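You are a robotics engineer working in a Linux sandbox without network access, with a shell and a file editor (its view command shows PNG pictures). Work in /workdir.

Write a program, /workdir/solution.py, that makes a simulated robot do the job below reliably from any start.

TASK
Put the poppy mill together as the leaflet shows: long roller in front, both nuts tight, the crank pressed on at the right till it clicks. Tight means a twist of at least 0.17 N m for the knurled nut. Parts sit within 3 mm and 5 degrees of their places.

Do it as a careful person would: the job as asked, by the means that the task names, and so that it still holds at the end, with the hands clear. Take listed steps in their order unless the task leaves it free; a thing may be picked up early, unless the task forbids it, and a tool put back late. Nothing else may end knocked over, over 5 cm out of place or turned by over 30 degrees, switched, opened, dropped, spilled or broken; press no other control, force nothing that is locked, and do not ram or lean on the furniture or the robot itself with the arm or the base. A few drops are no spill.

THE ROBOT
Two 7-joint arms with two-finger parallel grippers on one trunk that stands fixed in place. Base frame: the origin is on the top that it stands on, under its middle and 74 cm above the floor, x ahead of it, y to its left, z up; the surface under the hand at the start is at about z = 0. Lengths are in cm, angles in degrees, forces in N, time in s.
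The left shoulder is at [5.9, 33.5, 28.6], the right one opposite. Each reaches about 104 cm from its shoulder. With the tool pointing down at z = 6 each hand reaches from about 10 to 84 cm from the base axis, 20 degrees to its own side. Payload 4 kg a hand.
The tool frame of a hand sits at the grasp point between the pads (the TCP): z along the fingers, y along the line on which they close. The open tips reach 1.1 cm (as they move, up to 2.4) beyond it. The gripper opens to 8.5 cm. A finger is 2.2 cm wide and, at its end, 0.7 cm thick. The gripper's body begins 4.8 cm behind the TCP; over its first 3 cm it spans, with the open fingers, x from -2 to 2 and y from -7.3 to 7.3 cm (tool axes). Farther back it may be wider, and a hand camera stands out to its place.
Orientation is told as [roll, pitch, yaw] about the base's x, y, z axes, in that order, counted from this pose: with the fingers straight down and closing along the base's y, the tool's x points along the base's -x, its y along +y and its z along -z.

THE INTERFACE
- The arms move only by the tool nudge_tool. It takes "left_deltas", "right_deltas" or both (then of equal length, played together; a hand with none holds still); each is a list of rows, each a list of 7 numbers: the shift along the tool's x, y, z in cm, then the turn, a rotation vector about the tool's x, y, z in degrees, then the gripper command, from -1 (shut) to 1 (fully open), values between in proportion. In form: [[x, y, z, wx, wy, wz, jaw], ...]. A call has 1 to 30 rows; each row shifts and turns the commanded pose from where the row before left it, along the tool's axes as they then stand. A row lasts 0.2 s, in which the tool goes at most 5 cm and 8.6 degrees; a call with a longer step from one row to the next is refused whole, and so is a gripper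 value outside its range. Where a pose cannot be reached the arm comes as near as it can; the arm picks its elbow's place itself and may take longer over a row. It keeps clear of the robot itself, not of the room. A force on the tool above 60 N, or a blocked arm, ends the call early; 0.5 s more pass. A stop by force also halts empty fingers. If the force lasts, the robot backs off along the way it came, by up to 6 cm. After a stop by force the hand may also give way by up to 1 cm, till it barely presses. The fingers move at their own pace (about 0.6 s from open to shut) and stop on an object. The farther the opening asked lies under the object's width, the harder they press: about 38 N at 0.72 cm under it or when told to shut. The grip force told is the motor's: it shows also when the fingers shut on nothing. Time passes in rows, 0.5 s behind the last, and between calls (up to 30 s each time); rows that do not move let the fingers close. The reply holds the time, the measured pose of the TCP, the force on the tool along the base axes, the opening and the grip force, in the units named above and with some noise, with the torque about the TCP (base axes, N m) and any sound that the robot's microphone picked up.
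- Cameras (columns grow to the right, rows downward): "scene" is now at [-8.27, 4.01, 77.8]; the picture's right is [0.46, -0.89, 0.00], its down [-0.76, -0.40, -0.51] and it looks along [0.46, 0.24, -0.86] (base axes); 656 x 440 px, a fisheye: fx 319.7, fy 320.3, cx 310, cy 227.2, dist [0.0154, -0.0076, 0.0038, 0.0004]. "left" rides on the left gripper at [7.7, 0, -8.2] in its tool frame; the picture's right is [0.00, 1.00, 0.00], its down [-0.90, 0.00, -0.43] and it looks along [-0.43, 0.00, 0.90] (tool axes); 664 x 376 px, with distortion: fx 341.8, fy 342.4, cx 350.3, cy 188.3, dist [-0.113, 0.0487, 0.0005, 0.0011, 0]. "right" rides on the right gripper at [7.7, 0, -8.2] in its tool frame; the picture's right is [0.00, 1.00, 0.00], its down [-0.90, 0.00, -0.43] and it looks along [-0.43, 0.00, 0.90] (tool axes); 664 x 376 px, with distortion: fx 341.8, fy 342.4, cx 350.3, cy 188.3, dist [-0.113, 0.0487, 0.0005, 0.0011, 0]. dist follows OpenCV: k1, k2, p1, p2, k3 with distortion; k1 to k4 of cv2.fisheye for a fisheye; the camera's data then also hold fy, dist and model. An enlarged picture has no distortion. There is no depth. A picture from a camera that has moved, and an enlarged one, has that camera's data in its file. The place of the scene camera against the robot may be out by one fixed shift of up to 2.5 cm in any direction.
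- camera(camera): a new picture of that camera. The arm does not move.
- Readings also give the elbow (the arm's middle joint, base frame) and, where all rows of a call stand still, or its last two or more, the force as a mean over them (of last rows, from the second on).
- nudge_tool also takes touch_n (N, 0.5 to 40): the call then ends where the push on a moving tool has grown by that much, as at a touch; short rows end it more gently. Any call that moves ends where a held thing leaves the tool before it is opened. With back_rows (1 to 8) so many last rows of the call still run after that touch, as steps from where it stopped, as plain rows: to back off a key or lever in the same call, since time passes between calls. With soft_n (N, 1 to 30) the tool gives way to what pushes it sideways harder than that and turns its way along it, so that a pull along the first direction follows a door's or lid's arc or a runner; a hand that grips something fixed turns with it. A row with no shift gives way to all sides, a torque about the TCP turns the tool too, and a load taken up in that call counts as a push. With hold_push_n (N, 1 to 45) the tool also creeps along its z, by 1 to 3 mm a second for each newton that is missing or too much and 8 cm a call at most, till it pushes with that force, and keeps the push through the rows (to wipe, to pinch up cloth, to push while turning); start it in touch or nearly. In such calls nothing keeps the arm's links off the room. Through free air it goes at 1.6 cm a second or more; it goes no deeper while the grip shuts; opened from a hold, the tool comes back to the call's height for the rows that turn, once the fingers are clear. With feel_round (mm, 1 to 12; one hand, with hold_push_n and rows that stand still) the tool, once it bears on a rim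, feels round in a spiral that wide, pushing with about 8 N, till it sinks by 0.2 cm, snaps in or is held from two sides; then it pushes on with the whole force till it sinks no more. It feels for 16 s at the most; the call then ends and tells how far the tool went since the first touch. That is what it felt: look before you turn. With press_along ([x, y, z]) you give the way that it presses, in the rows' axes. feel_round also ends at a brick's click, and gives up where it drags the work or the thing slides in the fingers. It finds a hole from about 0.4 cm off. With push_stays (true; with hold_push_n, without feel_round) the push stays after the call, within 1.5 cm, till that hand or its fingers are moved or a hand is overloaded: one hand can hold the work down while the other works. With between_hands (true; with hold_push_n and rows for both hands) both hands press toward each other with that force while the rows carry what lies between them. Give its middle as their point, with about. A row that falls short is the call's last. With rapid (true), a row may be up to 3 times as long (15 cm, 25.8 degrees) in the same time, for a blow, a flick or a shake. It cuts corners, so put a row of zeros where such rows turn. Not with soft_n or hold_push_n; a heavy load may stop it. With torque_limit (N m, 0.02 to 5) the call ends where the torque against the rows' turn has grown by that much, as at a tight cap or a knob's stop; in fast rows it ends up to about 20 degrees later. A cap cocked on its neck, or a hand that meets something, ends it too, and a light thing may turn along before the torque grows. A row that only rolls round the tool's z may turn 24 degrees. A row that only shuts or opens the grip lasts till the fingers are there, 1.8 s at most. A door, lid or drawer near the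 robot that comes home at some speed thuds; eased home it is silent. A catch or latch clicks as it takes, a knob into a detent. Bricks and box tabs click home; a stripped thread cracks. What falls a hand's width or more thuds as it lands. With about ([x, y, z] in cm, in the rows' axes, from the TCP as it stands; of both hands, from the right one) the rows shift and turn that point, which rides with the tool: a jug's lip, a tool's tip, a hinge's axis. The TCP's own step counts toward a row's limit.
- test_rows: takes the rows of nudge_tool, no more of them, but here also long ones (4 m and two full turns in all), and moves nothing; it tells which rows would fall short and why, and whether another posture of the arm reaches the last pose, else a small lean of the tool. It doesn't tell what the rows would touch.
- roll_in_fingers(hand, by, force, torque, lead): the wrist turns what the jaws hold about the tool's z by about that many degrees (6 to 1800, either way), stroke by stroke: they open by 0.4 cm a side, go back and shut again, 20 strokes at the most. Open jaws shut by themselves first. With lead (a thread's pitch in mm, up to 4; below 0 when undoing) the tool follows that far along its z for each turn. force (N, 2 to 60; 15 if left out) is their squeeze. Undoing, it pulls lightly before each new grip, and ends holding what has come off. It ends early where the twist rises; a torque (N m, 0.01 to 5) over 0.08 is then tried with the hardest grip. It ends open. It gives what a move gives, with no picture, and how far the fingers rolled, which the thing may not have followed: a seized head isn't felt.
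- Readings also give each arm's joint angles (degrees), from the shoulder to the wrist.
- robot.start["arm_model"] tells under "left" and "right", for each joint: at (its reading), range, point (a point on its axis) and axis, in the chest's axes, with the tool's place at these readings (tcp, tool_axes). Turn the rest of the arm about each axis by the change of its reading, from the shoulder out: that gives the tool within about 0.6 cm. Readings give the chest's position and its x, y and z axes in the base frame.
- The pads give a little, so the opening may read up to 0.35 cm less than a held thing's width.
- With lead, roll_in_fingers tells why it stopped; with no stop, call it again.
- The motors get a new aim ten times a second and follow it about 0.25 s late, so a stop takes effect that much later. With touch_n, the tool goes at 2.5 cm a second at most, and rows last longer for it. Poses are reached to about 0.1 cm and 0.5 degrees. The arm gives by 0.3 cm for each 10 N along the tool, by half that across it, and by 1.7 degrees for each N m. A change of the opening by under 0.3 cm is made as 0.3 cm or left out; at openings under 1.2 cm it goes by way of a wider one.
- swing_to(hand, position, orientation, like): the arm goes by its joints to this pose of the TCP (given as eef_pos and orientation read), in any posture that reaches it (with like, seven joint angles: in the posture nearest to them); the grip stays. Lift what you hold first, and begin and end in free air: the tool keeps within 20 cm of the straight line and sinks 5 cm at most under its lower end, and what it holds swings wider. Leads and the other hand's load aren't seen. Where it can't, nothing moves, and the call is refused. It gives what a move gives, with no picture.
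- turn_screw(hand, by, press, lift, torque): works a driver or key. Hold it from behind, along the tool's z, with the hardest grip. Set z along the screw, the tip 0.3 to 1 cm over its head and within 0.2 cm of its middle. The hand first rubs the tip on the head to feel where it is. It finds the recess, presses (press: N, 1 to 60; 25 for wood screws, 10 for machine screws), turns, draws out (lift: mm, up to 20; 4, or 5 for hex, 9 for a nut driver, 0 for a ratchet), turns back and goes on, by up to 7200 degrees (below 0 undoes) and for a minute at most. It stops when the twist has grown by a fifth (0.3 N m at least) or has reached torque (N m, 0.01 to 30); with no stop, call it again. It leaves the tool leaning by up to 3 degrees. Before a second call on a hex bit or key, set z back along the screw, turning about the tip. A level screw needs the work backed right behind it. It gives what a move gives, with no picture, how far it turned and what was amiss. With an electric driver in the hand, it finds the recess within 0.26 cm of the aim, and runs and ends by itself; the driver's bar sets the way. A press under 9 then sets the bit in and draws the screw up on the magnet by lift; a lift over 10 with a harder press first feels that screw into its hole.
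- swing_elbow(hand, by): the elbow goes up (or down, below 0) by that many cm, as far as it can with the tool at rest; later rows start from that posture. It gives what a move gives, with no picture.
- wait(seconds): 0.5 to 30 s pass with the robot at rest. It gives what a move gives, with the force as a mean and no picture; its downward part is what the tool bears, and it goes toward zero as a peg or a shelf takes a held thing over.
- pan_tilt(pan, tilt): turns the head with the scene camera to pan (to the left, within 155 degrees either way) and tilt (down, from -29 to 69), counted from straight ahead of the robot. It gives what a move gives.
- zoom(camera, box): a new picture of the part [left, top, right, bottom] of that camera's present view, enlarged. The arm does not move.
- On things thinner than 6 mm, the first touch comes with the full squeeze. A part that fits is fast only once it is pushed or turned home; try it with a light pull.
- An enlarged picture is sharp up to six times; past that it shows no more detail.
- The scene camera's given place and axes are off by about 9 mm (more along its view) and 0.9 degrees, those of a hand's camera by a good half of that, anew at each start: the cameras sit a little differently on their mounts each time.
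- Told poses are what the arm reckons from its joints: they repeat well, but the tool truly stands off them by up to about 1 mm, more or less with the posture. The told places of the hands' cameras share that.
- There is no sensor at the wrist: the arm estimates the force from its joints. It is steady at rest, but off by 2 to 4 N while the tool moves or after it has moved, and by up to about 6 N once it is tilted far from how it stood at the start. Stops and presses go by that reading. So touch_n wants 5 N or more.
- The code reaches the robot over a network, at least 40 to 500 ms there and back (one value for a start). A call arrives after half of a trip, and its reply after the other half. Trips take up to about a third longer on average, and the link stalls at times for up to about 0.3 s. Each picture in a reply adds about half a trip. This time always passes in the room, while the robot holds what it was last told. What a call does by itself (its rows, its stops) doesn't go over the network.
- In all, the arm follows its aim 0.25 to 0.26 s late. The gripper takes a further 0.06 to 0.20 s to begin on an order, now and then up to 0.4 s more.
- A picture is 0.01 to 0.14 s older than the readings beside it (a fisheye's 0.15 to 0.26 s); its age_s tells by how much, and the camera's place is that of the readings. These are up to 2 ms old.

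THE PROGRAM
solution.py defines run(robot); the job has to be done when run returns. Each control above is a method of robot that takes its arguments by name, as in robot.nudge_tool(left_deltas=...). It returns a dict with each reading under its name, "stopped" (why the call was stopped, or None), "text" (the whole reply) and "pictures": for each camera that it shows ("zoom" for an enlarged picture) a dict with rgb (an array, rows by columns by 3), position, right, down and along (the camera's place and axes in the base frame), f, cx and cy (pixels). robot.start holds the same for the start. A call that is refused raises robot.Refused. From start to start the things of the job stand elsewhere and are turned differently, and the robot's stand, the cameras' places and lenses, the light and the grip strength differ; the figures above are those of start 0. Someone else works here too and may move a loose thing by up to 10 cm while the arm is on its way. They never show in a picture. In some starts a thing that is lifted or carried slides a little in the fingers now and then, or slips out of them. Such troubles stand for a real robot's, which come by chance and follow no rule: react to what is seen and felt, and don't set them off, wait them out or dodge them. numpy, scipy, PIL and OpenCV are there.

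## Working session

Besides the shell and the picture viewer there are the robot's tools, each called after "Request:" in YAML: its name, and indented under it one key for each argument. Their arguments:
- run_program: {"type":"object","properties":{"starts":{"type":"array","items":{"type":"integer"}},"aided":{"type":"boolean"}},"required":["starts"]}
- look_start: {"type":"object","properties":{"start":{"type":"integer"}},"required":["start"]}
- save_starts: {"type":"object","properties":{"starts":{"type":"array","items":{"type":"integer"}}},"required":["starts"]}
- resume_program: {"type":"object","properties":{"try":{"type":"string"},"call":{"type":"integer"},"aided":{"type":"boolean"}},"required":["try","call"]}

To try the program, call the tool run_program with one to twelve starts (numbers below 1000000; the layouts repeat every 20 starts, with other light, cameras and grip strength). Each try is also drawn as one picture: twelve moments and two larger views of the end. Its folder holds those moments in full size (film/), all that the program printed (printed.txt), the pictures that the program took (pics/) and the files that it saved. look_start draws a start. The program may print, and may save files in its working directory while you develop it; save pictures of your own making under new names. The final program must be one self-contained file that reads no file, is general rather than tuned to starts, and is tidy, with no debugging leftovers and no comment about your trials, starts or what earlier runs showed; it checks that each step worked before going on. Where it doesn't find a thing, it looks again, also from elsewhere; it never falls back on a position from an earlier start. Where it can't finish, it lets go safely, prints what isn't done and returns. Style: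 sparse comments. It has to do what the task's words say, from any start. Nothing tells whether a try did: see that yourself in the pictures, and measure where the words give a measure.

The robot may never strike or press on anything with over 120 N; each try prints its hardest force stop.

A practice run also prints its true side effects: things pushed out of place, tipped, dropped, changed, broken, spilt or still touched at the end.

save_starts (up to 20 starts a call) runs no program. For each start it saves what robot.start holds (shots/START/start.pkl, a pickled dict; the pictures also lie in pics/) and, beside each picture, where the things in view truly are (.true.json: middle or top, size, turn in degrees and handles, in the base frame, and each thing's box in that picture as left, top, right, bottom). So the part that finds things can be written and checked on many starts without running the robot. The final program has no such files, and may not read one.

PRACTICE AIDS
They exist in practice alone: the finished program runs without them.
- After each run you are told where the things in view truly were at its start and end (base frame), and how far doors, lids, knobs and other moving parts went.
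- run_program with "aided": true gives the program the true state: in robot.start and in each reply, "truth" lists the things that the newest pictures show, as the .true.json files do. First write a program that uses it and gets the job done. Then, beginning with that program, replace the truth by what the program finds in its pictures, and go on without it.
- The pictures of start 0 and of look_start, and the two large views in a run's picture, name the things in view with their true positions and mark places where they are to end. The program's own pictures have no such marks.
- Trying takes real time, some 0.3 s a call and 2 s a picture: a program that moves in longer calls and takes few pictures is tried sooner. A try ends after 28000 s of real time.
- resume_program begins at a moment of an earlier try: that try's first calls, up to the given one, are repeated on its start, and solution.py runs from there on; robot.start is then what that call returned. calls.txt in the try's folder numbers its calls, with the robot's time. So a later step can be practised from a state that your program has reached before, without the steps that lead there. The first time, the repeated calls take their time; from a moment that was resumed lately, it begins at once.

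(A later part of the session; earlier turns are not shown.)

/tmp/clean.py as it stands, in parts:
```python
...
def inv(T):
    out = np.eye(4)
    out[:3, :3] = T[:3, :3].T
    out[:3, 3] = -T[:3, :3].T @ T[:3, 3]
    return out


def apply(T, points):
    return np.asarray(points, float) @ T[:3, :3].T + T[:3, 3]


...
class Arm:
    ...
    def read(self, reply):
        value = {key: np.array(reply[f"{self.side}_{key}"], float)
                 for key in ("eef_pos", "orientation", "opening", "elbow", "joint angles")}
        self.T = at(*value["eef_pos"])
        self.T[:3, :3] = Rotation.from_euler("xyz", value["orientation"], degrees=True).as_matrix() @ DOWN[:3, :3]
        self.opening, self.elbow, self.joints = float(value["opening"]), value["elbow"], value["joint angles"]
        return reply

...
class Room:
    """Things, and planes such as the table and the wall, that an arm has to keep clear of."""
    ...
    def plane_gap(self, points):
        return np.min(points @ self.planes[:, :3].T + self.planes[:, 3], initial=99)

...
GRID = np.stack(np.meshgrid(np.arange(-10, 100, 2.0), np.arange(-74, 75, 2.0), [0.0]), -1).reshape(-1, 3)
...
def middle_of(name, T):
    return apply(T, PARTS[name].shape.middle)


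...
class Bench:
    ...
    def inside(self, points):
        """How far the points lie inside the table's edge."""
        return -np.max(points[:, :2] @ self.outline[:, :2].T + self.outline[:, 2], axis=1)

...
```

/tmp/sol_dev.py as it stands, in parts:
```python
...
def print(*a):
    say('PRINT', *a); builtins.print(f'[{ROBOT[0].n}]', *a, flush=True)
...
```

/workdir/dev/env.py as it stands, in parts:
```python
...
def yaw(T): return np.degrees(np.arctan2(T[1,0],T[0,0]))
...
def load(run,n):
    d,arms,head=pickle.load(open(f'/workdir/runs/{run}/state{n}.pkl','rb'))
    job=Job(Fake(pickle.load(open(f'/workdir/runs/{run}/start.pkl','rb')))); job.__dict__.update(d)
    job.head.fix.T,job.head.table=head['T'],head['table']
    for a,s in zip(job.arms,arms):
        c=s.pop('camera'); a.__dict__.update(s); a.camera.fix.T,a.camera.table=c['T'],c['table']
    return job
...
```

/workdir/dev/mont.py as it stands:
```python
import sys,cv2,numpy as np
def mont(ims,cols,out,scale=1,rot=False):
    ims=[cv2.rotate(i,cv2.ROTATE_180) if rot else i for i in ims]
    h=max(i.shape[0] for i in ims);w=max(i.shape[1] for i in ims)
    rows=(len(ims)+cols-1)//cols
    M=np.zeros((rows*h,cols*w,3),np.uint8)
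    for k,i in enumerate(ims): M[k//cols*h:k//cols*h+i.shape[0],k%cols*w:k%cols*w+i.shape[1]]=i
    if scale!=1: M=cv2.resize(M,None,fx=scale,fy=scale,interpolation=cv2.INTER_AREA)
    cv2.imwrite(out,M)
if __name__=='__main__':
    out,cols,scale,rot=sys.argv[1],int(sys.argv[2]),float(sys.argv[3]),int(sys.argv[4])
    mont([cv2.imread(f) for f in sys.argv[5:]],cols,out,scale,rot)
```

```bash
cd /workdir; for f in $(grep -l "hopper slipped" runs/0[34]*/say.txt); do echo "== $f"; grep -B12 "hopper slipped" $f | grep -v "match\|anchor\|inspect\|cand\|travel left True.*41.05\|travel right True.*41.05\|straighten\|feel short\|STEP" | cut -c1-175 | tail -5; done 2>/dev/null | head -90
```

```text
== runs/032_start216/say.txt
[476 1173s] choose hopper right w 7.8 open 8.5 pick [23.2  29.33  7.56] tilt 0 roll 252 play 28 put [34.84 -0.09 19.12] tilt 0 roll 229 play 50 0.5s
[482 1193s]   travel right True [23.2  29.33 15.56] err [-0.04  0.02 -0.21  0.3   0.   -0.13] elbow off 8 [63, 58, -35] 0.1s
[487 1199s]   jaws 0.0 7.75 F [2.5, 1.3, 1.0]
[490 1204s]    > nudge_tool stopped in row 7 (right hand): the held thing left the tool; the commanded pose is now the measured one thud
[490 1204s] PRINT hopper: the hopper slipped out of the fingers
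== runs/033_start305/say.txt
[408 1086s] choose hopper right w 7.8 open 8.5 pick [51.85  0.28  7.56] tilt 0 roll 277 play 46 put [34.87 -4.99 19.12] tilt 0 roll 224 play 45 0.5s
[413 1100s]   travel right True [51.85  0.28 15.56] err [-0.02  0.01  0.01 -0.1  -0.    0.1 ] elbow off 0 [37, 42, 3] 0.1s
[418 1107s]   jaws 0.0 7.8 F [0.7, 0.3, 1.2]
[421 1111s]    > nudge_tool stopped in row 4 (right hand): the held thing left the tool; the commanded pose is now the measured one None
[421 1111s] PRINT hopper: the hopper slipped out of the fingers
== runs/034_start308/say.txt
[516 1239s] choose hopper left w 7.8 open 8.5 pick [45.94 17.72  7.5 ] tilt 0 roll 249 play 30 put [ 39.75 -10.11  19.12] tilt 0 roll 308 play 32 0.0s
[520 1248s]   travel left True [45.97 17.73 15.5 ] err [-0.09  0.01  0.08 -0.28  0.04 -0.32] elbow off 7 [3, 29, -25] 0.1s
[525 1255s]   jaws 0.0 7.76 F [1.9, 0.5, 0.2]
[528 1259s]    > nudge_tool stopped in row 4 (left hand): the held thing left the tool; the commanded pose is now the measured one None
[528 1259s] PRINT hopper: the hopper slipped out of the fingers
== runs/039_start409/say.txt
[320 843s] choose hopper right w 7.8 open 8.5 pick [23.92 17.85  7.57] tilt 0 roll 161 play 43 put [39.77 -9.99 19.12] tilt 0 roll 214 play 47 0.5s
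[324 855s]   travel right True [23.92 17.85 15.57] err [ 0.1  -0.11 -0.12 -0.1   0.2  -0.08] elbow off 3 [65, 39, -9] 0.1s
[329 861s]   jaws 0.0 7.76 F [-0.1, 0.1, 2.0]
[332 864s]    > nudge_tool stopped in row 5 (right hand): the held thing left the tool; the commanded pose is now the measured one None
[332 864s] PRINT hopper: the hopper slipped out of the fingers
== runs/039_start410/say.txt
[283 855s] choose hopper left w 7.8 open 8.5 pick [56.26  8.71  7.56] tilt 0 roll 174 play 45 put [ 39.83 -10.05  19.12] tilt 0 roll 128 play 46 0.5s
[287 866s]   travel left True [56.26  8.71 15.56] err [0.03 0.02 0.16 0.4  0.   0.11] elbow off 2 [23, 41, -5] 0.0s
[292 873s]   jaws 0.0 7.8 F [0.4, -0.5, 1.1]
[293 875s]    > nudge_tool stopped in row 4 (left hand): the held thing left the tool; the commanded pose is now the measured one None
[293 875s] PRINT hopper: the hopper slipped out of the fingers
== runs/041_start515/say.txt
[307 920s] choose hopper right w 7.8 open 8.5 pick [12.04 14.05  7.51] tilt 0 roll 262 play 35 put [29.86  0.03 19.12] tilt 0 roll 234 play 47 0.0s
[311 928s]   travel right True [12.06 14.07 15.51] err [-0.03 -0.05  0.01  0.01  0.04 -0.11] elbow off 5 [72, 33, -17] 0.1s
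[316 935s]   jaws 0.0 7.77 F [0.2, -3.6, 0.5]
[319 938s]    > nudge_tool stopped in row 5 (right hand): the held thing left the tool; the commanded pose is now the measured one None
[319 938s] PRINT hopper: the hopper slipped out of the fingers
== runs/043_start506/say.txt
[418 1001s] choose hopper left w 7.8 open 8.5 pick [53.67 13.13  7.56] tilt 0 roll 83 play 40 put [39.73 -9.94 19.12] tilt 0 roll 128 play 46 0.5s
[422 1010s]   travel left True [53.67 13.13 15.56] err [ 0.11 -0.04 -0.09 -0.1   0.2  -0.03] elbow off 4 [32, 36, 16] 0.0s
[427 1017s]   jaws 0.0 7.76 F [-0.3, 0.6, -1.7]
[431 1022s]    > nudge_tool stopped in row 5 (left hand): the held thing left the tool; the commanded pose is now the measured one thud
[431 1022s] PRINT hopper: the hopper slipped out of the fingers
== runs/043_start508/say.txt
[63 102s]   travel left True [21.89 -3.34 15.57] err [ 0.04 -0.06 -0.12 -0.3   0.1   0.04] elbow off 2 [60, 23, -8] 0.0s
[68 108s]   jaws 0.0 7.76 F [-0.4, -1.0, 0.4]
[69 110s] PRINT LAY hopper [50. 34.] [0]
[71 111s]    > nudge_tool stopped in row 4 (left hand): the held thing left the tool; the commanded pose is now the measured one None
[71 111s] PRINT scuttle: the hopper slipped out of the fingers
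== runs/045_start518/say.txt
[391 1017s] choose hopper left w 7.8 open 8.5 pick [46.64 -2.05  7.56] tilt 0 roll 69 play 42 put [29.95 -9.93 19.12] tilt 0 roll 119 play 52 0.5s
[395 1027s]   travel left True [46.64 -2.05 15.56] err [-0.09 -0.03  0.01  0.2   0.1   0.26] elbow off 3 [50, 39, 15] 0.1s
[400 1034s]   jaws 0.0 7.75 F [2.4, 0.6, 3.2]
[401 1036s]    > nudge_tool stopped in row 4 (left hand): the held thing left the tool; the commanded pose is now the measured one None
[401 1036s] PRINT hopper: the hopper slipped out of the fingers
```

Request:
run_program:
  starts: [614,615,616,617,618,619,628]

```text
start 614: the program ran to its end; ended at 953 s after 306 calls; force stops 0; side effects: none; picture: runs/048_start614/film.png
truly, at the start (base frame, cm): meal scuttle middle [17.5, 17.1, 2.5], turned -80.0 degrees; long roller middle [25.6, -26.5, 2.8], turned 32.0 degrees; short roller middle [18.7, -29.2, 2.8], turned 32.0 degrees; axle keeper middle [25.2, -11.5, 1.6], turned 76.0 degrees; axle keeper middle [30.8, 23.2, 1.6], turned -36.0 degrees; seed hopper middle [49.5, 8.0, 4.3], turned 49.0 degrees; hopper cover middle [40.8, -34.5, 1.8], turned -2.0 degrees; knurled nut middle [31.8, 14.2, 0.8], turned -105.0 degrees; knurled nut middle [40.5, 28.6, 0.8], turned -79.0 degrees; mill crank middle [25.1, -42.2, 1.1], turned 91.0 degrees; leaflet middle [62.7, -29.3, 13.3], turned -85.0 degrees; roller rest middle [21.8, -27.2, 1.6], turned -58.0 degrees
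truly, at the end (base frame, cm): meal scuttle middle [38.3, -9.9, 3.7], turned -90.0 degrees; long roller middle [37.9, -11.3, 9.6], turned -180.0 degrees; short roller middle [41.6, -10.0, 9.6], turned 0.0 degrees; axle keeper middle [39.8, -4.3, 11.8], turned 90.0 degrees; axle keeper middle [39.8, -15.6, 11.8], turned -90.0 degrees; seed hopper middle [39.8, -10.0, 15.9], turned 90.0 degrees; hopper cover middle [39.8, -10.0, 21.2], turned 90.0 degrees; knurled nut middle [39.8, -4.3, 14.2], turned -120.0 degrees; knurled nut middle [39.8, -15.7, 14.2], turned -126.0 degrees; mill crank middle [38.0, -20.2, 6.3], turned 0.0 degrees
The poppy mill is put together.

start 615: the program ran to its end; ended at 991 s after 330 calls; force stops 0; side effects: none; picture: runs/048_start615/film.png
truly, at the start (base frame, cm): meal scuttle middle [16.0, 5.1, 2.5], turned 155.0 degrees; long roller middle [21.4, -23.0, 2.8], turned -13.0 degrees; short roller middle [14.7, -20.0, 2.8], turned -13.0 degrees; axle keeper middle [29.4, 33.1, 1.6], turned -170.0 degrees; axle keeper middle [16.4, 32.9, 1.6], turned 100.0 degrees; seed hopper middle [16.9, 23.6, 4.3], turned 81.0 degrees; hopper cover middle [36.7, -29.4, 1.8], turned -77.0 degrees; knurled nut middle [26.4, 18.3, 0.8], turned 179.0 degrees; knurled nut middle [34.8, 31.2, 0.8], turned 47.0 degrees; mill crank middle [16.5, -36.3, 2.9], turned 178.0 degrees; leaflet middle [56.4, -26.6, 13.3], turned -92.0 degrees; roller rest middle [18.3, -20.8, 1.6], turned -103.0 degrees
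truly, at the end (base frame, cm): meal scuttle middle [28.3, 0.1, 3.7], turned -90.0 degrees; long roller middle [27.9, -1.3, 9.6], turned 0.0 degrees; short roller middle [31.6, 0.0, 9.6], turned 180.0 degrees; axle keeper middle [29.8, 5.7, 11.8], turned 90.0 degrees; axle keeper middle [29.9, -5.7, 11.8], turned 90.0 degrees; seed hopper middle [29.8, 0.0, 15.9], turned 90.0 degrees; hopper cover middle [29.8, 0.0, 21.2], turned -90.0 degrees; knurled nut middle [29.8, 5.7, 14.2], turned 163.0 degrees; knurled nut middle [29.8, -5.7, 14.2], turned -15.0 degrees; mill crank middle [27.9, -10.2, 6.3], turned 178.0 degrees
The poppy mill is put together.

start 616: the program ran to its end; ended at 1069 s after 369 calls; force stops 0; side effects: none; picture: runs/048_start616/film.png
truly, at the start (base frame, cm): meal scuttle middle [15.5, 1.7, 2.5], turned 135.0 degrees; long roller middle [24.3, -21.1, 2.8], turned -35.0 degrees; short roller middle [19.2, -15.9, 2.8], turned -35.0 degrees; axle keeper middle [16.3, 15.1, 1.6], turned 97.0 degrees; axle keeper middle [32.6, 38.9, 1.6], turned -15.0 degrees; seed hopper middle [23.3, 29.4, 4.3], turned -88.0 degrees; hopper cover middle [41.2, -25.8, 1.8], turned -75.0 degrees; knurled nut middle [38.2, 20.1, 0.8], turned -177.0 degrees; knurled nut middle [22.1, 38.0, 0.8], turned 167.0 degrees; mill crank middle [24.7, -35.0, 1.1], turned 11.0 degrees; roller rest middle [22.2, -17.9, 1.6], turned -125.0 degrees; leaflet middle [61.4, -29.3, 13.3], turned -89.0 degrees
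truly, at the end (base frame, cm): meal scuttle middle [33.3, 0.0, 3.7], turned -90.0 degrees; long roller middle [33.0, -1.3, 9.6], turned -180.0 degrees; short roller middle [36.7, 0.0, 9.6], turned -180.0 degrees; axle keeper middle [34.9, -5.7, 11.8], turned 90.0 degrees; axle keeper middle [34.8, 5.7, 11.8], turned -90.0 degrees; seed hopper middle [34.8, 0.0, 15.9], turned -90.0 degrees; hopper cover middle [34.8, 0.1, 21.2], turned -91.0 degrees; knurled nut middle [34.8, 5.7, 14.2], turned 157.0 degrees; knurled nut middle [34.8, -5.7, 14.2], turned -164.0 degrees; mill crank middle [33.0, -10.2, 6.3], turned 179.0 degrees
left keeper: the keeper 2 has slid in the fingers and has to be taken anew
left keeper: the right arm was held up: out of reach
The poppy mill is put together.

start 617: the program ran to its end; ended at 867 s after 339 calls; force stops 0; side effects: none; picture: runs/048_start617/film.png
truly, at the start (base frame, cm): meal scuttle middle [34.6, 4.8, 2.5], turned 98.0 degrees; long roller middle [41.0, -28.6, 2.8], turned 22.0 degrees; short roller middle [33.8, -30.0, 2.8], turned 22.0 degrees; axle keeper middle [42.7, 23.3, 1.6], turned 156.0 degrees; axle keeper middle [31.9, 25.3, 1.6], turned 99.0 degrees; seed hopper middle [19.4, -8.2, 4.3], turned -99.0 degrees; hopper cover middle [58.4, -2.8, 1.8], turned 105.0 degrees; knurled nut middle [34.1, 17.5, 0.8], turned -118.0 degrees; knurled nut middle [31.3, 33.4, 0.8], turned 89.0 degrees; mill crank middle [24.1, -43.6, 1.1], turned -3.0 degrees; roller rest middle [37.3, -28.6, 1.6], turned -68.0 degrees; leaflet middle [62.1, -39.2, 13.3], turned -85.0 degrees
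truly, at the end (base frame, cm): meal scuttle middle [38.3, -10.0, 3.7], turned -90.0 degrees; long roller middle [37.9, -11.4, 9.6], turned -180.0 degrees; short roller middle [41.6, -10.0, 9.6], turned -180.0 degrees; axle keeper middle [39.8, -4.3, 11.8], turned 90.0 degrees; axle keeper middle [39.8, -15.6, 11.8], turned 90.0 degrees; seed hopper middle [39.8, -9.9, 15.9], turned -90.0 degrees; hopper cover middle [39.8, -9.9, 21.2], turned 91.0 degrees; knurled nut middle [39.8, -4.3, 14.2], turned -131.0 degrees; knurled nut middle [39.8, -15.7, 14.2], turned 21.0 degrees; mill crank middle [39.8, -20.4, 6.9], turned 0.0 degrees
scuttle: the fingers met something on their way to the hopper
The poppy mill is put together.

start 618: the program ran to its end; ended at 1486 s after 663 calls; force stops 0; side effects: none; picture: runs/048_start618/film.png
truly, at the start (base frame, cm): meal scuttle middle [11.1, 13.4, 2.5], turned -96.0 degrees; long roller middle [26.1, -28.7, 2.8], turned 25.0 degrees; short roller middle [19.0, -30.5, 2.8], turned 25.0 degrees; axle keeper middle [30.8, 23.1, 1.6], turned -169.0 degrees; axle keeper middle [32.1, 9.7, 1.6], turned -97.0 degrees; seed hopper middle [46.5, -2.2, 4.3], turned -20.0 degrees; hopper cover middle [10.8, -12.2, 1.8], turned -112.0 degrees; knurled nut middle [25.5, 15.7, 0.8], turned 162.0 degrees; knurled nut middle [24.3, 20.8, 0.8], turned -53.0 degrees; mill crank middle [18.0, -44.6, 1.1], turned -176.0 degrees; leaflet middle [49.6, -40.7, 13.3], turned -87.0 degrees; roller rest middle [22.4, -28.9, 1.6], turned -65.0 degrees
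truly, at the end (base frame, cm): meal scuttle middle [28.3, -10.0, 3.7], turned -90.0 degrees; long roller middle [28.0, -11.3, 9.6], turned -180.0 degrees; short roller middle [31.7, -10.0, 9.6], turned 180.0 degrees; axle keeper middle [29.8, -15.6, 11.8], turned 90.0 degrees; axle keeper middle [29.9, -4.2, 11.8], turned -90.0 degrees; seed hopper middle [29.8, -10.1, 15.9], turned 90.0 degrees; hopper cover middle [29.7, -10.0, 21.2], turned -90.0 degrees; knurled nut middle [29.8, -4.3, 14.2], turned 150.0 degrees; knurled nut middle [29.8, -15.7, 14.2], turned -32.0 degrees; mill crank middle [26.0, -20.2, 6.9], turned -180.0 degrees; leaflet middle [49.6, -40.7, 13.3], turned -87.0 degrees
right nut: the nut 1 slipped out of the fingers
right nut: the nut 1 slipped out of the fingers
crank: the left arm met something
crank: the left arm finds no clear way
crank: the left arm was held up: stopped in row 3 (left hand): the held thing left the tool; the commanded pose is now the measured one
hopper: the hopper slipped out of the fingers
hopper: the hopper slipped out of the fingers
The poppy mill is put together.

start 619: the program ran to its end; ended at 1026 s after 345 calls; force stops 0; side effects: none; picture: runs/048_start619/film.png
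truly, at the start (base frame, cm): meal scuttle middle [25.3, 40.1, 2.5], turned 99.0 degrees; long roller middle [15.9, -20.0, 2.8], turned 9.0 degrees; short roller middle [8.6, -19.6, 2.8], turned 9.0 degrees; axle keeper middle [23.3, 6.3, 1.6], turned -149.0 degrees; axle keeper middle [56.9, 11.5, 1.6], turned -172.0 degrees; seed hopper middle [12.4, 15.2, 4.3], turned 83.0 degrees; hopper cover middle [32.4, -23.5, 1.8], turned -22.0 degrees; knurled nut middle [44.3, 13.0, 0.8], turned -54.0 degrees; knurled nut middle [30.5, 16.9, 0.8], turned -58.0 degrees; mill crank middle [18.1, -39.7, 2.9], turned 174.0 degrees; leaflet middle [59.8, -36.3, 13.3], turned -92.0 degrees
truly, at the end (base frame, cm): meal scuttle middle [33.3, -5.0, 3.7], turned -90.0 degrees; axle keeper middle [34.8, 0.7, 11.8], turned -90.0 degrees; axle keeper middle [34.8, -10.8, 11.8], turned 90.0 degrees; seed hopper middle [34.8, -5.0, 15.9], turned 91.0 degrees; hopper cover middle [34.7, -5.1, 21.2], turned -89.0 degrees; knurled nut middle [34.8, 0.7, 14.2], turned -75.0 degrees; knurled nut middle [34.8, -10.7, 14.2], turned -89.0 degrees; mill crank middle [32.9, -15.2, 6.3], turned 180.0 degrees
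left nut: the nut 1 sits 0.3 cm and 1 degrees off its place
The poppy mill is put together.

start 628: the program ran to its end; ended at 1139 s after 463 calls; force stops 0; side effects: none; picture: runs/048_start628/film.png
truly, at the start (base frame, cm): meal scuttle middle [26.8, 25.4, 2.5], turned -121.0 degrees; long roller middle [27.0, -24.6, 2.8], turned 37.0 degrees; short roller middle [20.4, -27.8, 2.8], turned 37.0 degrees; axle keeper middle [50.0, 2.1, 1.6], turned 85.0 degrees; axle keeper middle [40.1, 19.0, 1.6], turned 77.0 degrees; seed hopper middle [21.9, -3.4, 4.3], turned 86.0 degrees; hopper cover middle [39.9, -33.1, 1.8], turned 8.0 degrees; knurled nut middle [34.8, 7.1, 0.8], turned 76.0 degrees; knurled nut middle [47.4, 16.3, 0.8], turned 171.0 degrees; mill crank middle [20.5, -44.9, 1.1], turned 98.0 degrees; roller rest middle [23.3, -25.6, 1.6], turned -53.0 degrees; leaflet middle [65.6, -38.8, 13.3], turned -95.0 degrees
truly, at the end (base frame, cm): meal scuttle middle [38.2, -10.0, 3.7], turned -91.0 degrees; long roller middle [38.0, -11.3, 9.6], turned 0.0 degrees; short roller middle [41.7, -10.0, 9.6], turned 180.0 degrees; axle keeper middle [39.8, -4.4, 11.8], turned 90.0 degrees; axle keeper middle [39.7, -15.7, 11.8], turned 90.0 degrees; seed hopper middle [39.8, -9.9, 15.9], turned 90.0 degrees; hopper cover middle [39.9, -10.0, 21.2], turned 90.0 degrees; knurled nut middle [39.8, -4.3, 14.2], turned 65.0 degrees; knurled nut middle [39.8, -15.7, 14.2], turned 140.0 degrees; mill crank middle [37.9, -20.2, 6.3], turned 180.0 degrees
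short roller: the short roller slipped out of the fingers
crank: the crank slipped out of the fingers
hopper: the hopper slipped out of the fingers
The poppy mill is put together.
```

```bash
cd /workdir; ls runs/048_start618/film; ls runs/048_start618/pics | wc -l; awk '{printf "%s:%s:%s ", $1,$2,substr($4,1,5)} END{print ""}' runs/048_start618/calls.txt | tr ' ' '\n' | sed -n '330,480p' | tr '\n' ' '
```

```text
00_0s.png
01_36s.png
02_107s.png
03_151s.png
04_221s.png
05_311s.png
06_582s.png
07_755s.png
08_1031s.png
09_1210s.png
10_1404s.png
11_1486s.png
268
330:716.7:camer 331:716.8:zoom 332:716.9:zoom 333:717.0:zoom 334:717.1:zoom 335:717.2:zoom 336:717.3:zoom 337:718.8:test_ 338:721.3:nudge 339:721.4:zoom 340:721.6:test_ 341:725.6:nudge 342:725.7:zoom 343:725.9:test_ 344:728.2:nudge 345:728.3:zoom 346:734.6:test_ 347:737.8:nudge 348:738.0:test_ 349:743.4:nudge 350:748.8:nudge 351:750.7:nudge 352:750.8:zoom 353:751.0:test_ 354:751.9:nudge 355:754.9:nudge 356:755.9:nudge 357:757.2:nudge 358:757.4:test_ 359:758.5:nudge 360:762.9:nudge 361:764.1:nudge 362:764.2:zoom 363:765.6:nudge 364:768.0:nudge 365:769.1:nudge 366:770.9:nudge 367:771.0:zoom 368:773.0:test_ 369:775.5:nudge 370:781.9:nudge 371:786.9:swing 372:787.0:test_ 373:789.6:nudge 374:789.7:zoom 375:789.9:test_ 376:790.9:nudge 377:793.8:nudge 378:795.0:nudge 379:796.4:nudge 380:796.5:test_ 381:798.1:nudge 382:801.6:nudge 383:803.2:nudge 384:803.3:zoom 385:804.7:nudge 386:807.4:nudge 387:808.4:nudge 388:810.1:nudge 389:810.2:zoom 390:810.7:test_ 391:812.8:nudge 392:812.8:zoom 393:813.0:test_ 394:814.0:nudge 395:817.0:nudge 396:818.1:nudge 397:819.5:nudge 398:819.6:test_ 399:821.4:nudge 400:825.4:nudge 401:826.3:nudge 402:826.3:zoom 403:826.5:test_ 404:827.3:nudge 405:831.4:nudge 406:831.5:zoom 407:851.1:roll_ 408:852.4:nudge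 409:852.4:zoom 410:853.3:nudge 411:912.5:roll_ 412:912.6:zoom 413:913.5:nudge 414:972.0:roll_ 415:972.1:zoom 416:973.0:nudge 417:1005.5:roll_ 418:1005.6:zoom 419:1006.5:nudge 420:1031.4:roll_ 421:1031.5:zoom 422:1032.4:nudge 423:1043.5:roll_ 424:1043.5:zoom 425:1045.2:nudge 426:1075.3:test_ 427:1080.8:nudge 428:1081.0:test_ 429:1083.7:nudge 430:1083.8:zoom 431:1083.9:test_ 432:1084.9:nudge 433:1087.9:nudge 434:1089.0:nudge 435:1090.4:nudge 436:1090.7:test_ 437:1093.6:nudge 438:1099.2:nudge 439:1102.1:nudge 440:1102.3:zoom 441:1103.5:nudge 442:1105.9:nudge 443:1107.0:nudge 444:1108.8:nudge 445:1108.9:zoom 446:1109.7:test_ 447:1114.1:nudge 448:1117.6:nudge 449:1118.8:nudge 450:1118.9:test_ 451:1122.1:nudge 452:1122.1:zoom 453:1122.3:test_ 454:1124.0:nudge 455:1127.0:nudge 456:1128.1:nudge 457:1129.5:nudge 458:1129.7:test_ 459:1131.6:nudge 460:1135.1:nudge 461:1136.7:nudge 462:1136.8:zoom 463:1137.5:test_ 464:1138.2:nudge 465:1145.0:nudge 466:1148.0:nudge 467:1151.0:nudge 468:1154.0:nudge 469:1156.1:nudge 470:1158.1:nudge 471:1160.2:nudge 472:1164.8:wait 473:1164.9:zoom 474:1169.3:nudge 475:1169.4:test_ 476:1170.7:nudge 477:1174.4:nudge 478:1177.4:nudge 479:1180.3:nudge 480:1183.3:nudge 
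```

View /workdir/runs/048_start618/film.png

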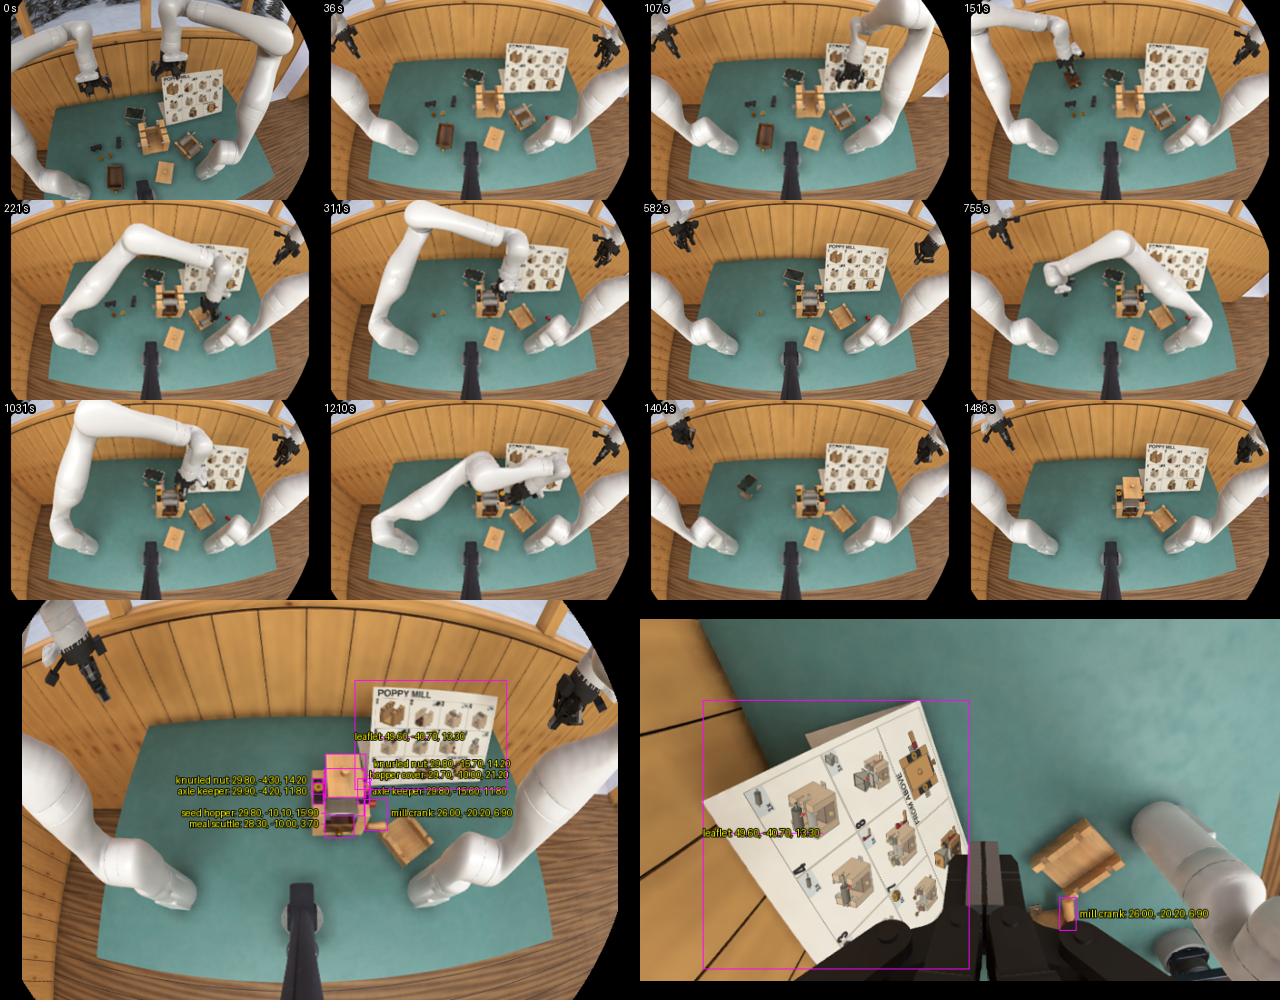

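```bash
cd /workdir; awk '{printf "%s:%s:%s ", $1,$2,substr($4,1,5)} END{print ""}' runs/048_start618/calls.txt | tr ' ' '\n' | sed -n '480,530p' | tr '\n' ' '; ls runs/048_start618/pics | sed -n '195,235p' | tr '\n' ' '; grep -l "blocked" runs/0[34]*/log.txt | head; grep -h "blocked" runs/0[34]*/log.txt | cut -c1-250 | sort | uniq -c | sort -rn | head
```

```text
480:1183.3:nudge 481:1186.8:nudge 482:1188.4:nudge 483:1188.8:test_ 484:1190.0:nudge 485:1190.0:zoom 486:1190.2:test_ 487:1191.2:nudge 488:1193.9:nudge 489:1195.6:nudge 490:1197.0:nudge 491:1197.1:test_ 492:1198.2:nudge 493:1198.2:zoom 494:1198.8:test_ 495:1200.6:nudge 496:1207.2:nudge 497:1210.2:nudge 498:1213.1:nudge 499:1216.1:nudge 500:1218.2:nudge 501:1219.4:nudge 502:1220.2:nudge 503:1224.8:wait 504:1224.9:zoom 505:1229.7:nudge 506:1229.8:test_ 507:1229.9:test_ 508:1230.2:test_ 509:1230.4:test_ 510:1230.6:test_ 511:1230.8:test_ 512:1231.1:test_ 513:1232.3:swing 514:1233.0:test_ 515:1234.0:nudge 516:1234.4:test_ 517:1239.8:nudge 518:1239.9:test_ 519:1244.3:nudge 520:1244.3:zoom 521:1244.5:test_ 522:1245.5:nudge 523:1248.4:nudge 524:1250.3:nudge 525:1251.7:nudge 526:1251.8:test_ 527:1253.0:nudge 528:1255.0:nudge 529:1256.1:nudge 530:1256.2:zoom 509_zoom.json 509_zoom.png 521_zoom.json 521_zoom.png 533_zoom.json 533_zoom.png 541_zoom.json 541_zoom.png 553_zoom.json 553_zoom.png 569_zoom.json 569_zoom.png 579_zoom.json 579_zoom.png 591_zoom.json 591_zoom.png 601_zoom.json 601_zoom.png 606_zoom.json 606_zoom.png 620_scene.json 620_scene.png 621_zoom.json 621_zoom.png 622_zoom.json 622_zoom.png 623_zoom.json 623_zoom.png 624_zoom.json 624_zoom.png 625_zoom.json 625_zoom.png 626_zoom.json 626_zoom.png 631_zoom.json 631_zoom.png 636_zoom.json 636_zoom.png 639_zoom.json 639_zoom.png 642_zoom.json runs/043_start511/log.txt
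      3 stopped in row 21 (left hand): the arm was blocked (upper arm on something outside); the commanded pose is now the measured one
      1 stopped in row 24 (left hand): the arm was blocked (upper arm on something outside); the commanded pose is now the measured one
      1 stopped in row 23 (left hand): the arm was blocked (upper arm on something outside); the commanded pose is now the measured one
      1 stopped in row 18 (left hand): the arm was blocked (upper arm on something outside); the commanded pose is now the measured one
```

View /workdir/runs/048_start618/film/09_1210s.png

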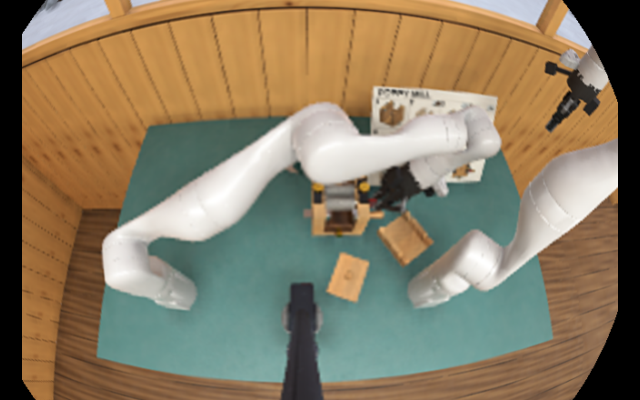

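```bash
cd /workdir; cat > solution.py <<'EOF'
def run(robot):
    print(robot.start["text"])
    print(robot.start["stopped"])
    robot.zoom(camera="scene", box=[300, 60, 620, 275])
EOF
```

```text
(no output)
```

Request:
resume_program:
  try: "048_start618"
  call: 481

```text
start 618: the program ran to its end; ended at 1187 s after 1 calls; force stops 0; side effects: none; picture: runs/049_start618/film.png
truly, at the start (base frame, cm): meal scuttle middle [11.1, 13.4, 2.5], turned -96.0 degrees; long roller middle [26.1, -28.7, 2.8], turned 25.0 degrees; short roller middle [19.0, -30.5, 2.8], turned 25.0 degrees; axle keeper middle [30.8, 23.1, 1.6], turned -169.0 degrees; axle keeper middle [32.1, 9.7, 1.6], turned -97.0 degrees; seed hopper middle [46.5, -2.2, 4.3], turned -20.0 degrees; hopper cover middle [10.8, -12.2, 1.8], turned -112.0 degrees; knurled nut middle [25.5, 15.7, 0.8], turned 162.0 degrees; knurled nut middle [24.3, 20.8, 0.8], turned -53.0 degrees; mill crank middle [18.0, -44.6, 1.1], turned -176.0 degrees; leaflet middle [49.6, -40.7, 13.3], turned -87.0 degrees; roller rest middle [22.4, -28.9, 1.6], turned -65.0 degrees
truly, at the end (base frame, cm): meal scuttle middle [28.3, -10.0, 3.7], turned -90.0 degrees; long roller middle [28.0, -11.3, 9.6], turned 180.0 degrees; short roller middle [31.7, -10.0, 9.6], turned 180.0 degrees; axle keeper middle [29.8, -15.6, 11.8], turned 90.0 degrees; axle keeper middle [29.9, -4.2, 11.8], turned -90.0 degrees; seed hopper middle [46.5, -2.2, 4.3], turned -20.0 degrees; hopper cover middle [10.8, -12.2, 1.8], turned -112.0 degrees; knurled nut middle [29.8, -4.3, 14.2], turned 150.0 degrees; knurled nut middle [29.8, -15.7, 14.2], turned -32.0 degrees; mill crank middle [28.1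, -21.1, 4.7], turned 34.0 degrees; roller rest middle [21.1, -29.3, 1.6], turned -58.0 degrees; leaflet middle [49.6, -40.7, 13.3], turned -87.0 degrees
clock: 1186.8
left_eef_pos: [27.85, -19.73, 11.98]
left_orientation: [-1.3, 6.6, 89.0]
left_ft_force: [0.2, -1.6, 0.5]
left_mean force: [-0.59, -31.44, -0.99]
left_moment: [0.09, 0.05, -0.18]
left_opening: 0.0
left_finger_force: 34.3
left_joint angles: [56.1, 42.5, -18.2, 82.8, 14.3, 50.3, 13.4]
left_elbow: [22.28, 9.79, 59.7]
right_eef_pos: [32.99, -59.83, 40.97]
right_orientation: [0.0, 0.2, -146.0]
right_ft_force: [2.7, -1.0, 1.8]
right_mean force: [1.86, -0.62, 1.46]
right_moment: [0.15, 0.42, 0.21]
right_opening: 2.6
right_finger_force: 0.0
right_joint angles: [-39.4, 8.9, 7.2, 77.9, -1.3, 93.2, 80.4]
right_elbow: [10.82, -37.6, 70.1]
left joints allow a turn about the tool's z of: [190.0, -240.0]
chest position: [0.01, 0.01, 28.57]
chest axes: [[1.0, 0.0, 0.0], [0.0, 1.0, 0.0], [0.0, 0.0, 1.0]]
head pan, tilt: [-0.1, 62.0]
stops so far: 1
stopped in row 12 (left hand): the arm was blocked; the commanded pose is now the measured one
stopped in row 12 (left hand): the arm was blocked; the commanded pose is now the measured one
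```

```bash
cd /workdir; cp /tmp/clean_045.py solution.py; ls runs | tail -1; ls runs/049*/pics
```

```text
049_start618
531_zoom.json
531_zoom.png
```

```bash
cd /workdir; cat dev/env.py; echo -------; cat dev/sim.py; echo -------; cat dev/sim2.py
```

```text
import sys,glob,pickle,json,time
sys.path.insert(0,'/workdir/dev')
from mont import mont
for _f in sorted(glob.glob('/workdir/src/[a-z]_*.py')): exec(compile(open(_f).read(),_f,'exec'))
np.set_printoptions(precision=2,suppress=True,linewidth=200)
def draw(view,objs,im=None,col=(255,255,0),step=.1):
    if im is None: im=np.ascontiguousarray(view.rgb[:,:,::-1]).copy()
    for k,(sh,T) in enumerate(objs):
        P,_=view.edge_spots(sh,T,objs[:k]+objs[k+1:],step)
        for u in view.project(apply(T,P)): im[int(round(u[1])),int(round(u[0]))]=col
    return im
def yaw(T): return np.degrees(np.arctan2(T[1,0],T[0,0]))
def views(run):
    out=[]
    for d in pickle.load(open(f'/workdir/runs/{run}/views.pkl','rb')):
        cam=Camera(d['side'],[.5]*6); cam.fix.T=d['fix']; cam.table=d['table']+np.float32(np.log(200))*(d['table'][0]<7); T=d['told']
        v=View(dict(rgb=cv2.imdecode(d['rgb'],1),f=d['f'],cx=d['centre'][0],cy=d['centre'][1],position=T[:3,3],right=T[:3,0],down=T[:3,1],along=T[:3,2]),cam,d['tool'])
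        v.d=d; out.append(v)
    return {v.d['n']:v for v in out}
def six(T): return np.r_[T[:3,3],turn_of(T)]
def big(view,objs,box=None,k=3,step=.05,hiders=()):
    im=cv2.resize(np.ascontiguousarray(view.rgb[:,:,::-1]),None,fx=k,fy=k,interpolation=cv2.INTER_CUBIC)
    for sh,T in objs:
        P,_=view.edge_spots(sh,T,list(hiders),step)
        for u in (view.project(apply(T,P))+.5)*k-.5: im[int(round(u[1])),int(round(u[0]))]=(255,255,0)
    im=im[::-1,::-1]
    if box: im=im[box[1]*k:box[3]*k,box[0]*k:box[2]*k]
    return np.ascontiguousarray(im)
class Fake:
    Refused=RuntimeError
    def __init__(s,start): s.start=start
    def test_rows(s,**k): return {}
def load(run,n):
    d,arms,head=pickle.load(open(f'/workdir/runs/{run}/state{n}.pkl','rb'))
    job=Job(Fake(pickle.load(open(f'/workdir/runs/{run}/start.pkl','rb')))); job.__dict__.update(d)
    job.head.fix.T,job.head.table=head['T'],head['table']
    for a,s in zip(job.arms,arms):
        c=s.pop('camera'); a.__dict__.update(s); a.camera.fix.T,a.camera.table=c['T'],c['table']
    return job
def ways_of(job,step): return [Way(w.cost,[job.places[step.anchor]@T for T in w.poses]) for w in step.ways]
-------
exec(open('/workdir/dev/env.py').read())
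import os,builtins
STATES={0:('018_start0',141),1:('020_start1',54),2:('020_start2',47),3:('020_start3',47),4:('020_start4',46),5:('020_start5',49)}
for run in glob.glob('/workdir/runs/02[45]_*'):
    STATES[int(run.split('start')[-1])]=(os.path.basename(run),max(int(f.split('state')[-1][:-4]) for f in glob.glob(run+'/state*.pkl')))
EV=[]
def print(*a): EV.append(' '.join(map(str,a)))
def nudge(self,path,**o):
    self.parked=False; self.T=path[-1]; self.elbow=self.posture(self.T)[0]
    if not self.held: self.opening=self.asked if self.asked>0 else getattr(self,'_w',0)
    return {'stopped':None,'heard':'click'}
Arm.nudge=nudge
def feel(self,T,force=8.,step=.4):
    self.nudge([T]); return .6 if (force,step)==(6,.1) else 0.
Arm.feel=feel
Arm.straighten=lambda s:None
Arm.can_follow=lambda s,path: s.posture(np.array(path))[3].min()>min(-3,s.posture(s.T)[3]-2)
Fake.wait=lambda s,**k:None
class Sim(Job):
    drop=None
    def inspect(s,arm,name): pass
    def take(s,plan,lift=True):
        name=plan.name; plan.arm._w=plan.width; r=Job.take(s,plan,lift)
        if not r: print('untaken',name,plan.arm.side)
        elif s.drop and s.drop(s,name,plan.arm): plan.arm.slipped=True; raise Trouble('drop')
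        return r
    def sight(s,arm,also=()): pass
    def start_nut(s,arm,tools): arm.nudge([tools[-1]]); return True
    def locate(s,arm,view,anchor): return s.places[anchor]
    def check(s,arm,name,anchor,poses):
        s.places[name]=poses[len(poses)//2]; return inv(s.places[anchor])@s.places[name]
    def tighten(s,arm,name,place):
        s.places[name]=s.places['body']@place; arm.held=None; arm.opening=arm.asked=3.3; s.withdraw(arm); return place
    def find_again(s):
        for arm in s.arms: s.park(arm)
        for n in s.missing():
            T=s.places[n]=s.truth.get(n,s.leads[n][-1])
            if n=='cover' and T[2,2]>0: s.places[n]=at(*T[:2,3])@rot_z(yaw(T))
    def make_way(s,name,*a):
        t=time.time(); Job.make_way(s,name,*a); print(f'{time.time()-t:.0f}s')
    def lay_down(s,plan):
        name=plan.name; print('lay',name[:3],np.round(plan.poses[-1][:2,3]),[k for k,L in enumerate(PARTS[name].on_table) if np.allclose(L[2],plan.way.poses[-1][2])]); Job.lay_down(s,plan)
def layout(k):
    job=load(*STATES[k]); job.__class__=Sim; job.truth={}
    if not hasattr(job,'random'): job.random=np.random.default_rng(0)
    job.trunk=Shape(POST+[s for arm in job.arms for s in column(*arm.shoulder[:2])])
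    for arm in job.arms: arm.failed=[]
    if k==6: job.places['keeper 2']=pose((48.3,-6.2,0),(0,0,84))
    if k==17: job.places['keeper 2']=pose((31.8,25.3,0),(0,0,9))
    return job
def play(job,first=0,last=None):
    try:
        for step in STEPS[len(job.fitted):last]: job.fit(step)
        return True
    except Trouble as e: print('FAILED',e); return False
if __name__=='__main__' and sys.argv[0].endswith('sim.py'):
  for k in map(int,sys.argv[1:]):
    job=layout(k); t=time.time(); EV.clear(); ok=play(job)
    builtins.print(k,ok,f'{time.time()-t:.0f}s',' | '.join(EV),flush=True)
-------
exec(open('/workdir/dev/sim.py').read())
import signal
# one part dropped in a random lie at a random spot
class TO(Exception): pass
def alarm(*a): raise TO
signal.signal(signal.SIGALRM,alarm)
def case(seed):
    rng=np.random.default_rng(seed); k=int(rng.integers(1,20)); i=int(rng.integers(10))
    job=layout(k)
    for step in STEPS[:i]:
        name=[n for n in step.names if n not in job.fitted][0]
        job.places[name]=job.places[step.anchor]@(step.place); job.fitted.append(name)
    step=STEPS[i]; names=[n for n in step.names if n not in job.fitted]; name=names[0]; kind=PARTS[name]
    for n in names[1:]: job.fitted.append(n); job.places[n]=job.places['body']@STEPS[i+1].place
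    a,b=middle_of(name,job.places[name]),job.places['body'][:3,3]
    room=Room(job.things(name),job.walls); LI=[L for L in kind.on_table if not any(L is t for t in kind.tipped)]; li=int(rng.integers(len(LI)))
    while True:
        p=(a+(b-a)*rng.random()+rng.normal(0,7,3))*[1,1,0]
        T=at(*p)@rot_z(rng.uniform(0,360))@LI[li]
        if job.inside(p[None])[0]>4 and room.gap(apply(T,kind.shape.cloud))>.4 and np.linalg.norm(p-b)>8: break
    job.places[name]=T; job.handled.add(name)
    return job,step,name,k,li,p
if __name__=='__main__' and sys.argv[0].endswith('sim2.py'):
  for seed in (range(int(sys.argv[1]),int(sys.argv[2])) if len(sys.argv)==3 else map(int,sys.argv[1].split(','))):
    job,step,name,k,li,p=case(seed); EV.clear(); t=time.time(); ok=False; signal.alarm(150)
    try:
        for _ in range(7):
            try:
                job.free_hands()
                if ok:=job.attempt(step): break
            except Trouble as e:
                print('!',e)
                if 'neither' in str(e): break
    except TO: print('TIMEOUT')
    signal.alarm(0)
    builtins.print(seed,'OK ' if ok else 'BAD','L',k,name,'lie',li,p[:2].round(),f'{time.time()-t:.0f}s',' | '.join(EV),flush=True)
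```

```bash
cd /workdir; export OMP_NUM_THREADS=1 OPENBLAS_NUM_THREADS=1; cat > dev/lay.py <<'EOF'
exec(open('/workdir/dev/env.py').read())
import os
R={}
for run in sorted(glob.glob('/workdir/runs/04[0135]_*'))+sorted(glob.glob('/workdir/runs/039_*')):
    fs=glob.glob(run+'/state*.pkl')
    if not fs: continue
    n=min(int(f.split('state')[-1][:-4]) for f in fs); k=int(run.split('start')[-1])%20
    job=load(os.path.basename(run),n)
    if not job.fitted and len(job.places)==13: R[k]=(os.path.basename(run),n)
pickle.dump(R,open('/workdir/dev/layouts.pkl','wb'))
for k in sorted(R):
    job=load(*R[k]); B=job.places['body']; I=inv(B)
    g=GRID[job.inside(GRID)>0]; gb=apply(I,g)
    print(k,'body',B[:2,3].round(0),round(yaw(B)),'wall',round(float(Room([],job.walls).plane_gap(B[:3,3]))),'tbl',gb[:,:2].min(0).round(),gb[:,:2].max(0).round(),' '.join(f"{n[:3]}{n[-1] if n[-1] in '12' else ''}({apply(I,middle_of(n,T))[0]:.0f},{apply(I,middle_of(n,T))[1]:.0f})" for n,T in sorted(job.places.items()) if n not in('body','short roller','long roller')))
EOF
python3 dev/lay.py
```

```text
0 body [40. -0.] 0 wall 36 tbl [-42. -66.] [34. 66.] cov(-4,-21) cra(-15,-29) hop(21,8) kee1(-10,18) kee2(-0,41) lea(28,-33) nut1(4,28) nut2(2,21) res(-21,-12) scu(-18,5)
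1 body [40. -5.] 0 wall 37 tbl [-44. -67.] [36. 67.] cov(-0,-18) cra(-23,-37) hop(8,20) kee1(-5,23) kee2(-21,1) lea(27,-27) nut1(6,34) nut2(-10,30) res(-18,-17) scu(-20,13)
2 body [40. -5.] 0 wall 36 tbl [-44. -67.] [34. 67.] cov(3,-34) cra(-18,-23) hop(18,5) kee1(-12,9) kee2(-0,23) lea(26,-37) nut1(-4,11) nut2(-8,27) res(-1,-16) scu(13,22)
3 body [40. -5.] 0 wall 37 tbl [-44. -67.] [36. 67.] cov(8,-25) cra(-4,-39) hop(21,6) kee1(-6,23) kee2(-28,12) lea(28,-27) nut1(8,18) nut2(-7,34) res(-9,-18) scu(-21,-1)
4 body [ 40. -10.] 0 wall 36 tbl [-44. -62.] [34. 66.] cov(-22,2) cra(-19,-23) hop(18,8) kee1(-29,19) kee2(9,25) lea(26,-23) nut1(-10,41) nut2(3,19) res(1,-21) scu(-13,22)
5 body [35. -5.] 0 wall 37 tbl [-43. -67.] [35. 67.] cov(2,-22) cra(-12,-31) hop(17,5) kee1(11,37) kee2(-18,10) lea(27,-30) nut1(3,25) nut2(-2,26) res(-20,-14) scu(-18,23)
6 body [ 40. -10.] 0 wall 36 tbl [-44. -62.] [34. 66.] cov(7,-17) cra(5,-32) hop(14,23) kee1(-18,13) kee2(8,4) lea(29,-29) nut1(3,22) nut2(-1,30) res(-12,-24) scu(-17,0)
7 body [ 40. -10.] 0 wall 36 tbl [-44. -62.] [34. 66.] cov(-19,-3) cra(-9,-42) hop(8,23) kee1(-18,36) kee2(7,44) lea(22,-25) nut1(11,34) nut2(-3,27) res(-12,-19) scu(-14,17)
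8 body [ 40. -10.] 0 wall 36 tbl [-44. -62.] [34. 66.] cov(0,-23) cra(-19,-35) hop(-18,7) kee1(10,12) kee2(0,29) lea(27,-29) nut1(7,26) nut2(-5,17) res(-16,-16) scu(-13,35)
9 body [ 40. -10.] 0 wall 36 tbl [-44. -62.] [34. 66.] cov(5,-28) cra(-9,-37) hop(-16,28) kee1(3,17) kee2(-32,4) lea(27,-33) nut1(5,23) nut2(-5,33) res(-16,-20) scu(-18,3)
10 body [ 40. -10.] 0 wall 36 tbl [-44. -62.] [34. 66.] cov(-2,-18) cra(-2,-38) hop(16,19) kee1(-6,29) kee2(-15,23) lea(25,-33) nut1(-0,20) nut2(-12,34) res(-21,-14) scu(-16,8)
11 body [55.  5.] 90 wall 37 tbl [-43. -41.] [35. 63.] cov(3,-21) cra(-14,-25) hop(7,27) kee1(-21,27) kee2(-4,15) lea(26,-27) nut1(-14,34) nut2(-10,29) res(-23,-14) scu(-17,5)
12 body [ 40. -10.] 0 wall 38 tbl [-42. -62.] [36. 66.] cov(15,2) cra(-3,-38) hop(11,25) kee1(0,17) kee2(-15,27) lea(23,-30) nut1(-6,28) nut2(-17,35) res(2,-20) scu(-23,4)
13 body [40. -0.] 0 wall 36 tbl [-44. -66.] [34. 66.] cov(-2,-28) cra(-20,-33) hop(-2,45) kee1(-18,6) kee2(-20,13) lea(26,-31) nut1(-1,24) nut2(5,24) res(-22,-9) scu(-10,24)
14 body [ 40. -10.] 0 wall 36 tbl [-42. -62.] [34. 66.] cov(1,-24) cra(-15,-32) hop(10,18) kee1(-15,-2) kee2(-9,33) lea(24,-19) nut1(1,39) nut2(-8,24) res(-18,-17) scu(-22,27)
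15 body [30.  0.] 0 wall 36 tbl [-38. -66.] [34. 66.] cov(7,-29) cra(-13,-36) hop(-13,24) kee1(-13,33) kee2(-0,33) lea(28,-27) nut1(5,31) nut2(-3,18) res(-11,-21) scu(-14,5)
16 body [35. -0.] 0 wall 37 tbl [-43. -66.] [36. 66.] cov(6,-26) cra(-10,-35) hop(-12,29) kee1(-2,39) kee2(-19,15) lea(28,-29) nut1(3,20) nut2(-13,38) res(-13,-18) scu(-19,2)
17 body [ 40. -10.] 0 wall 36 tbl [-44. -62.] [34. 66.] cov(18,7) cra(-16,-34) hop(-20,2) kee1(3,33) kee2(-8,35) lea(24,-29) nut1(-6,28) nut2(-9,43) res(-3,-19) scu(-5,15)
18 body [ 30. -10.] 0 wall 38 tbl [-38. -62.] [36. 68.] cov(-19,-2) cra(-12,-35) hop(17,8) kee1(1,33) kee2(2,20) lea(21,-30) nut1(-4,26) nut2(-6,31) res(-7,-19) scu(-19,23)
19 body [35. -5.] 0 wall 37 tbl [-43. -67.] [35. 67.] cov(-2,-19) cra(-17,-35) hop(-22,20) kee1(22,16) kee2(-12,11) lea(26,-31) nut1(9,18) nut2(-4,22) res(-23,-14) scu(-10,45)
```

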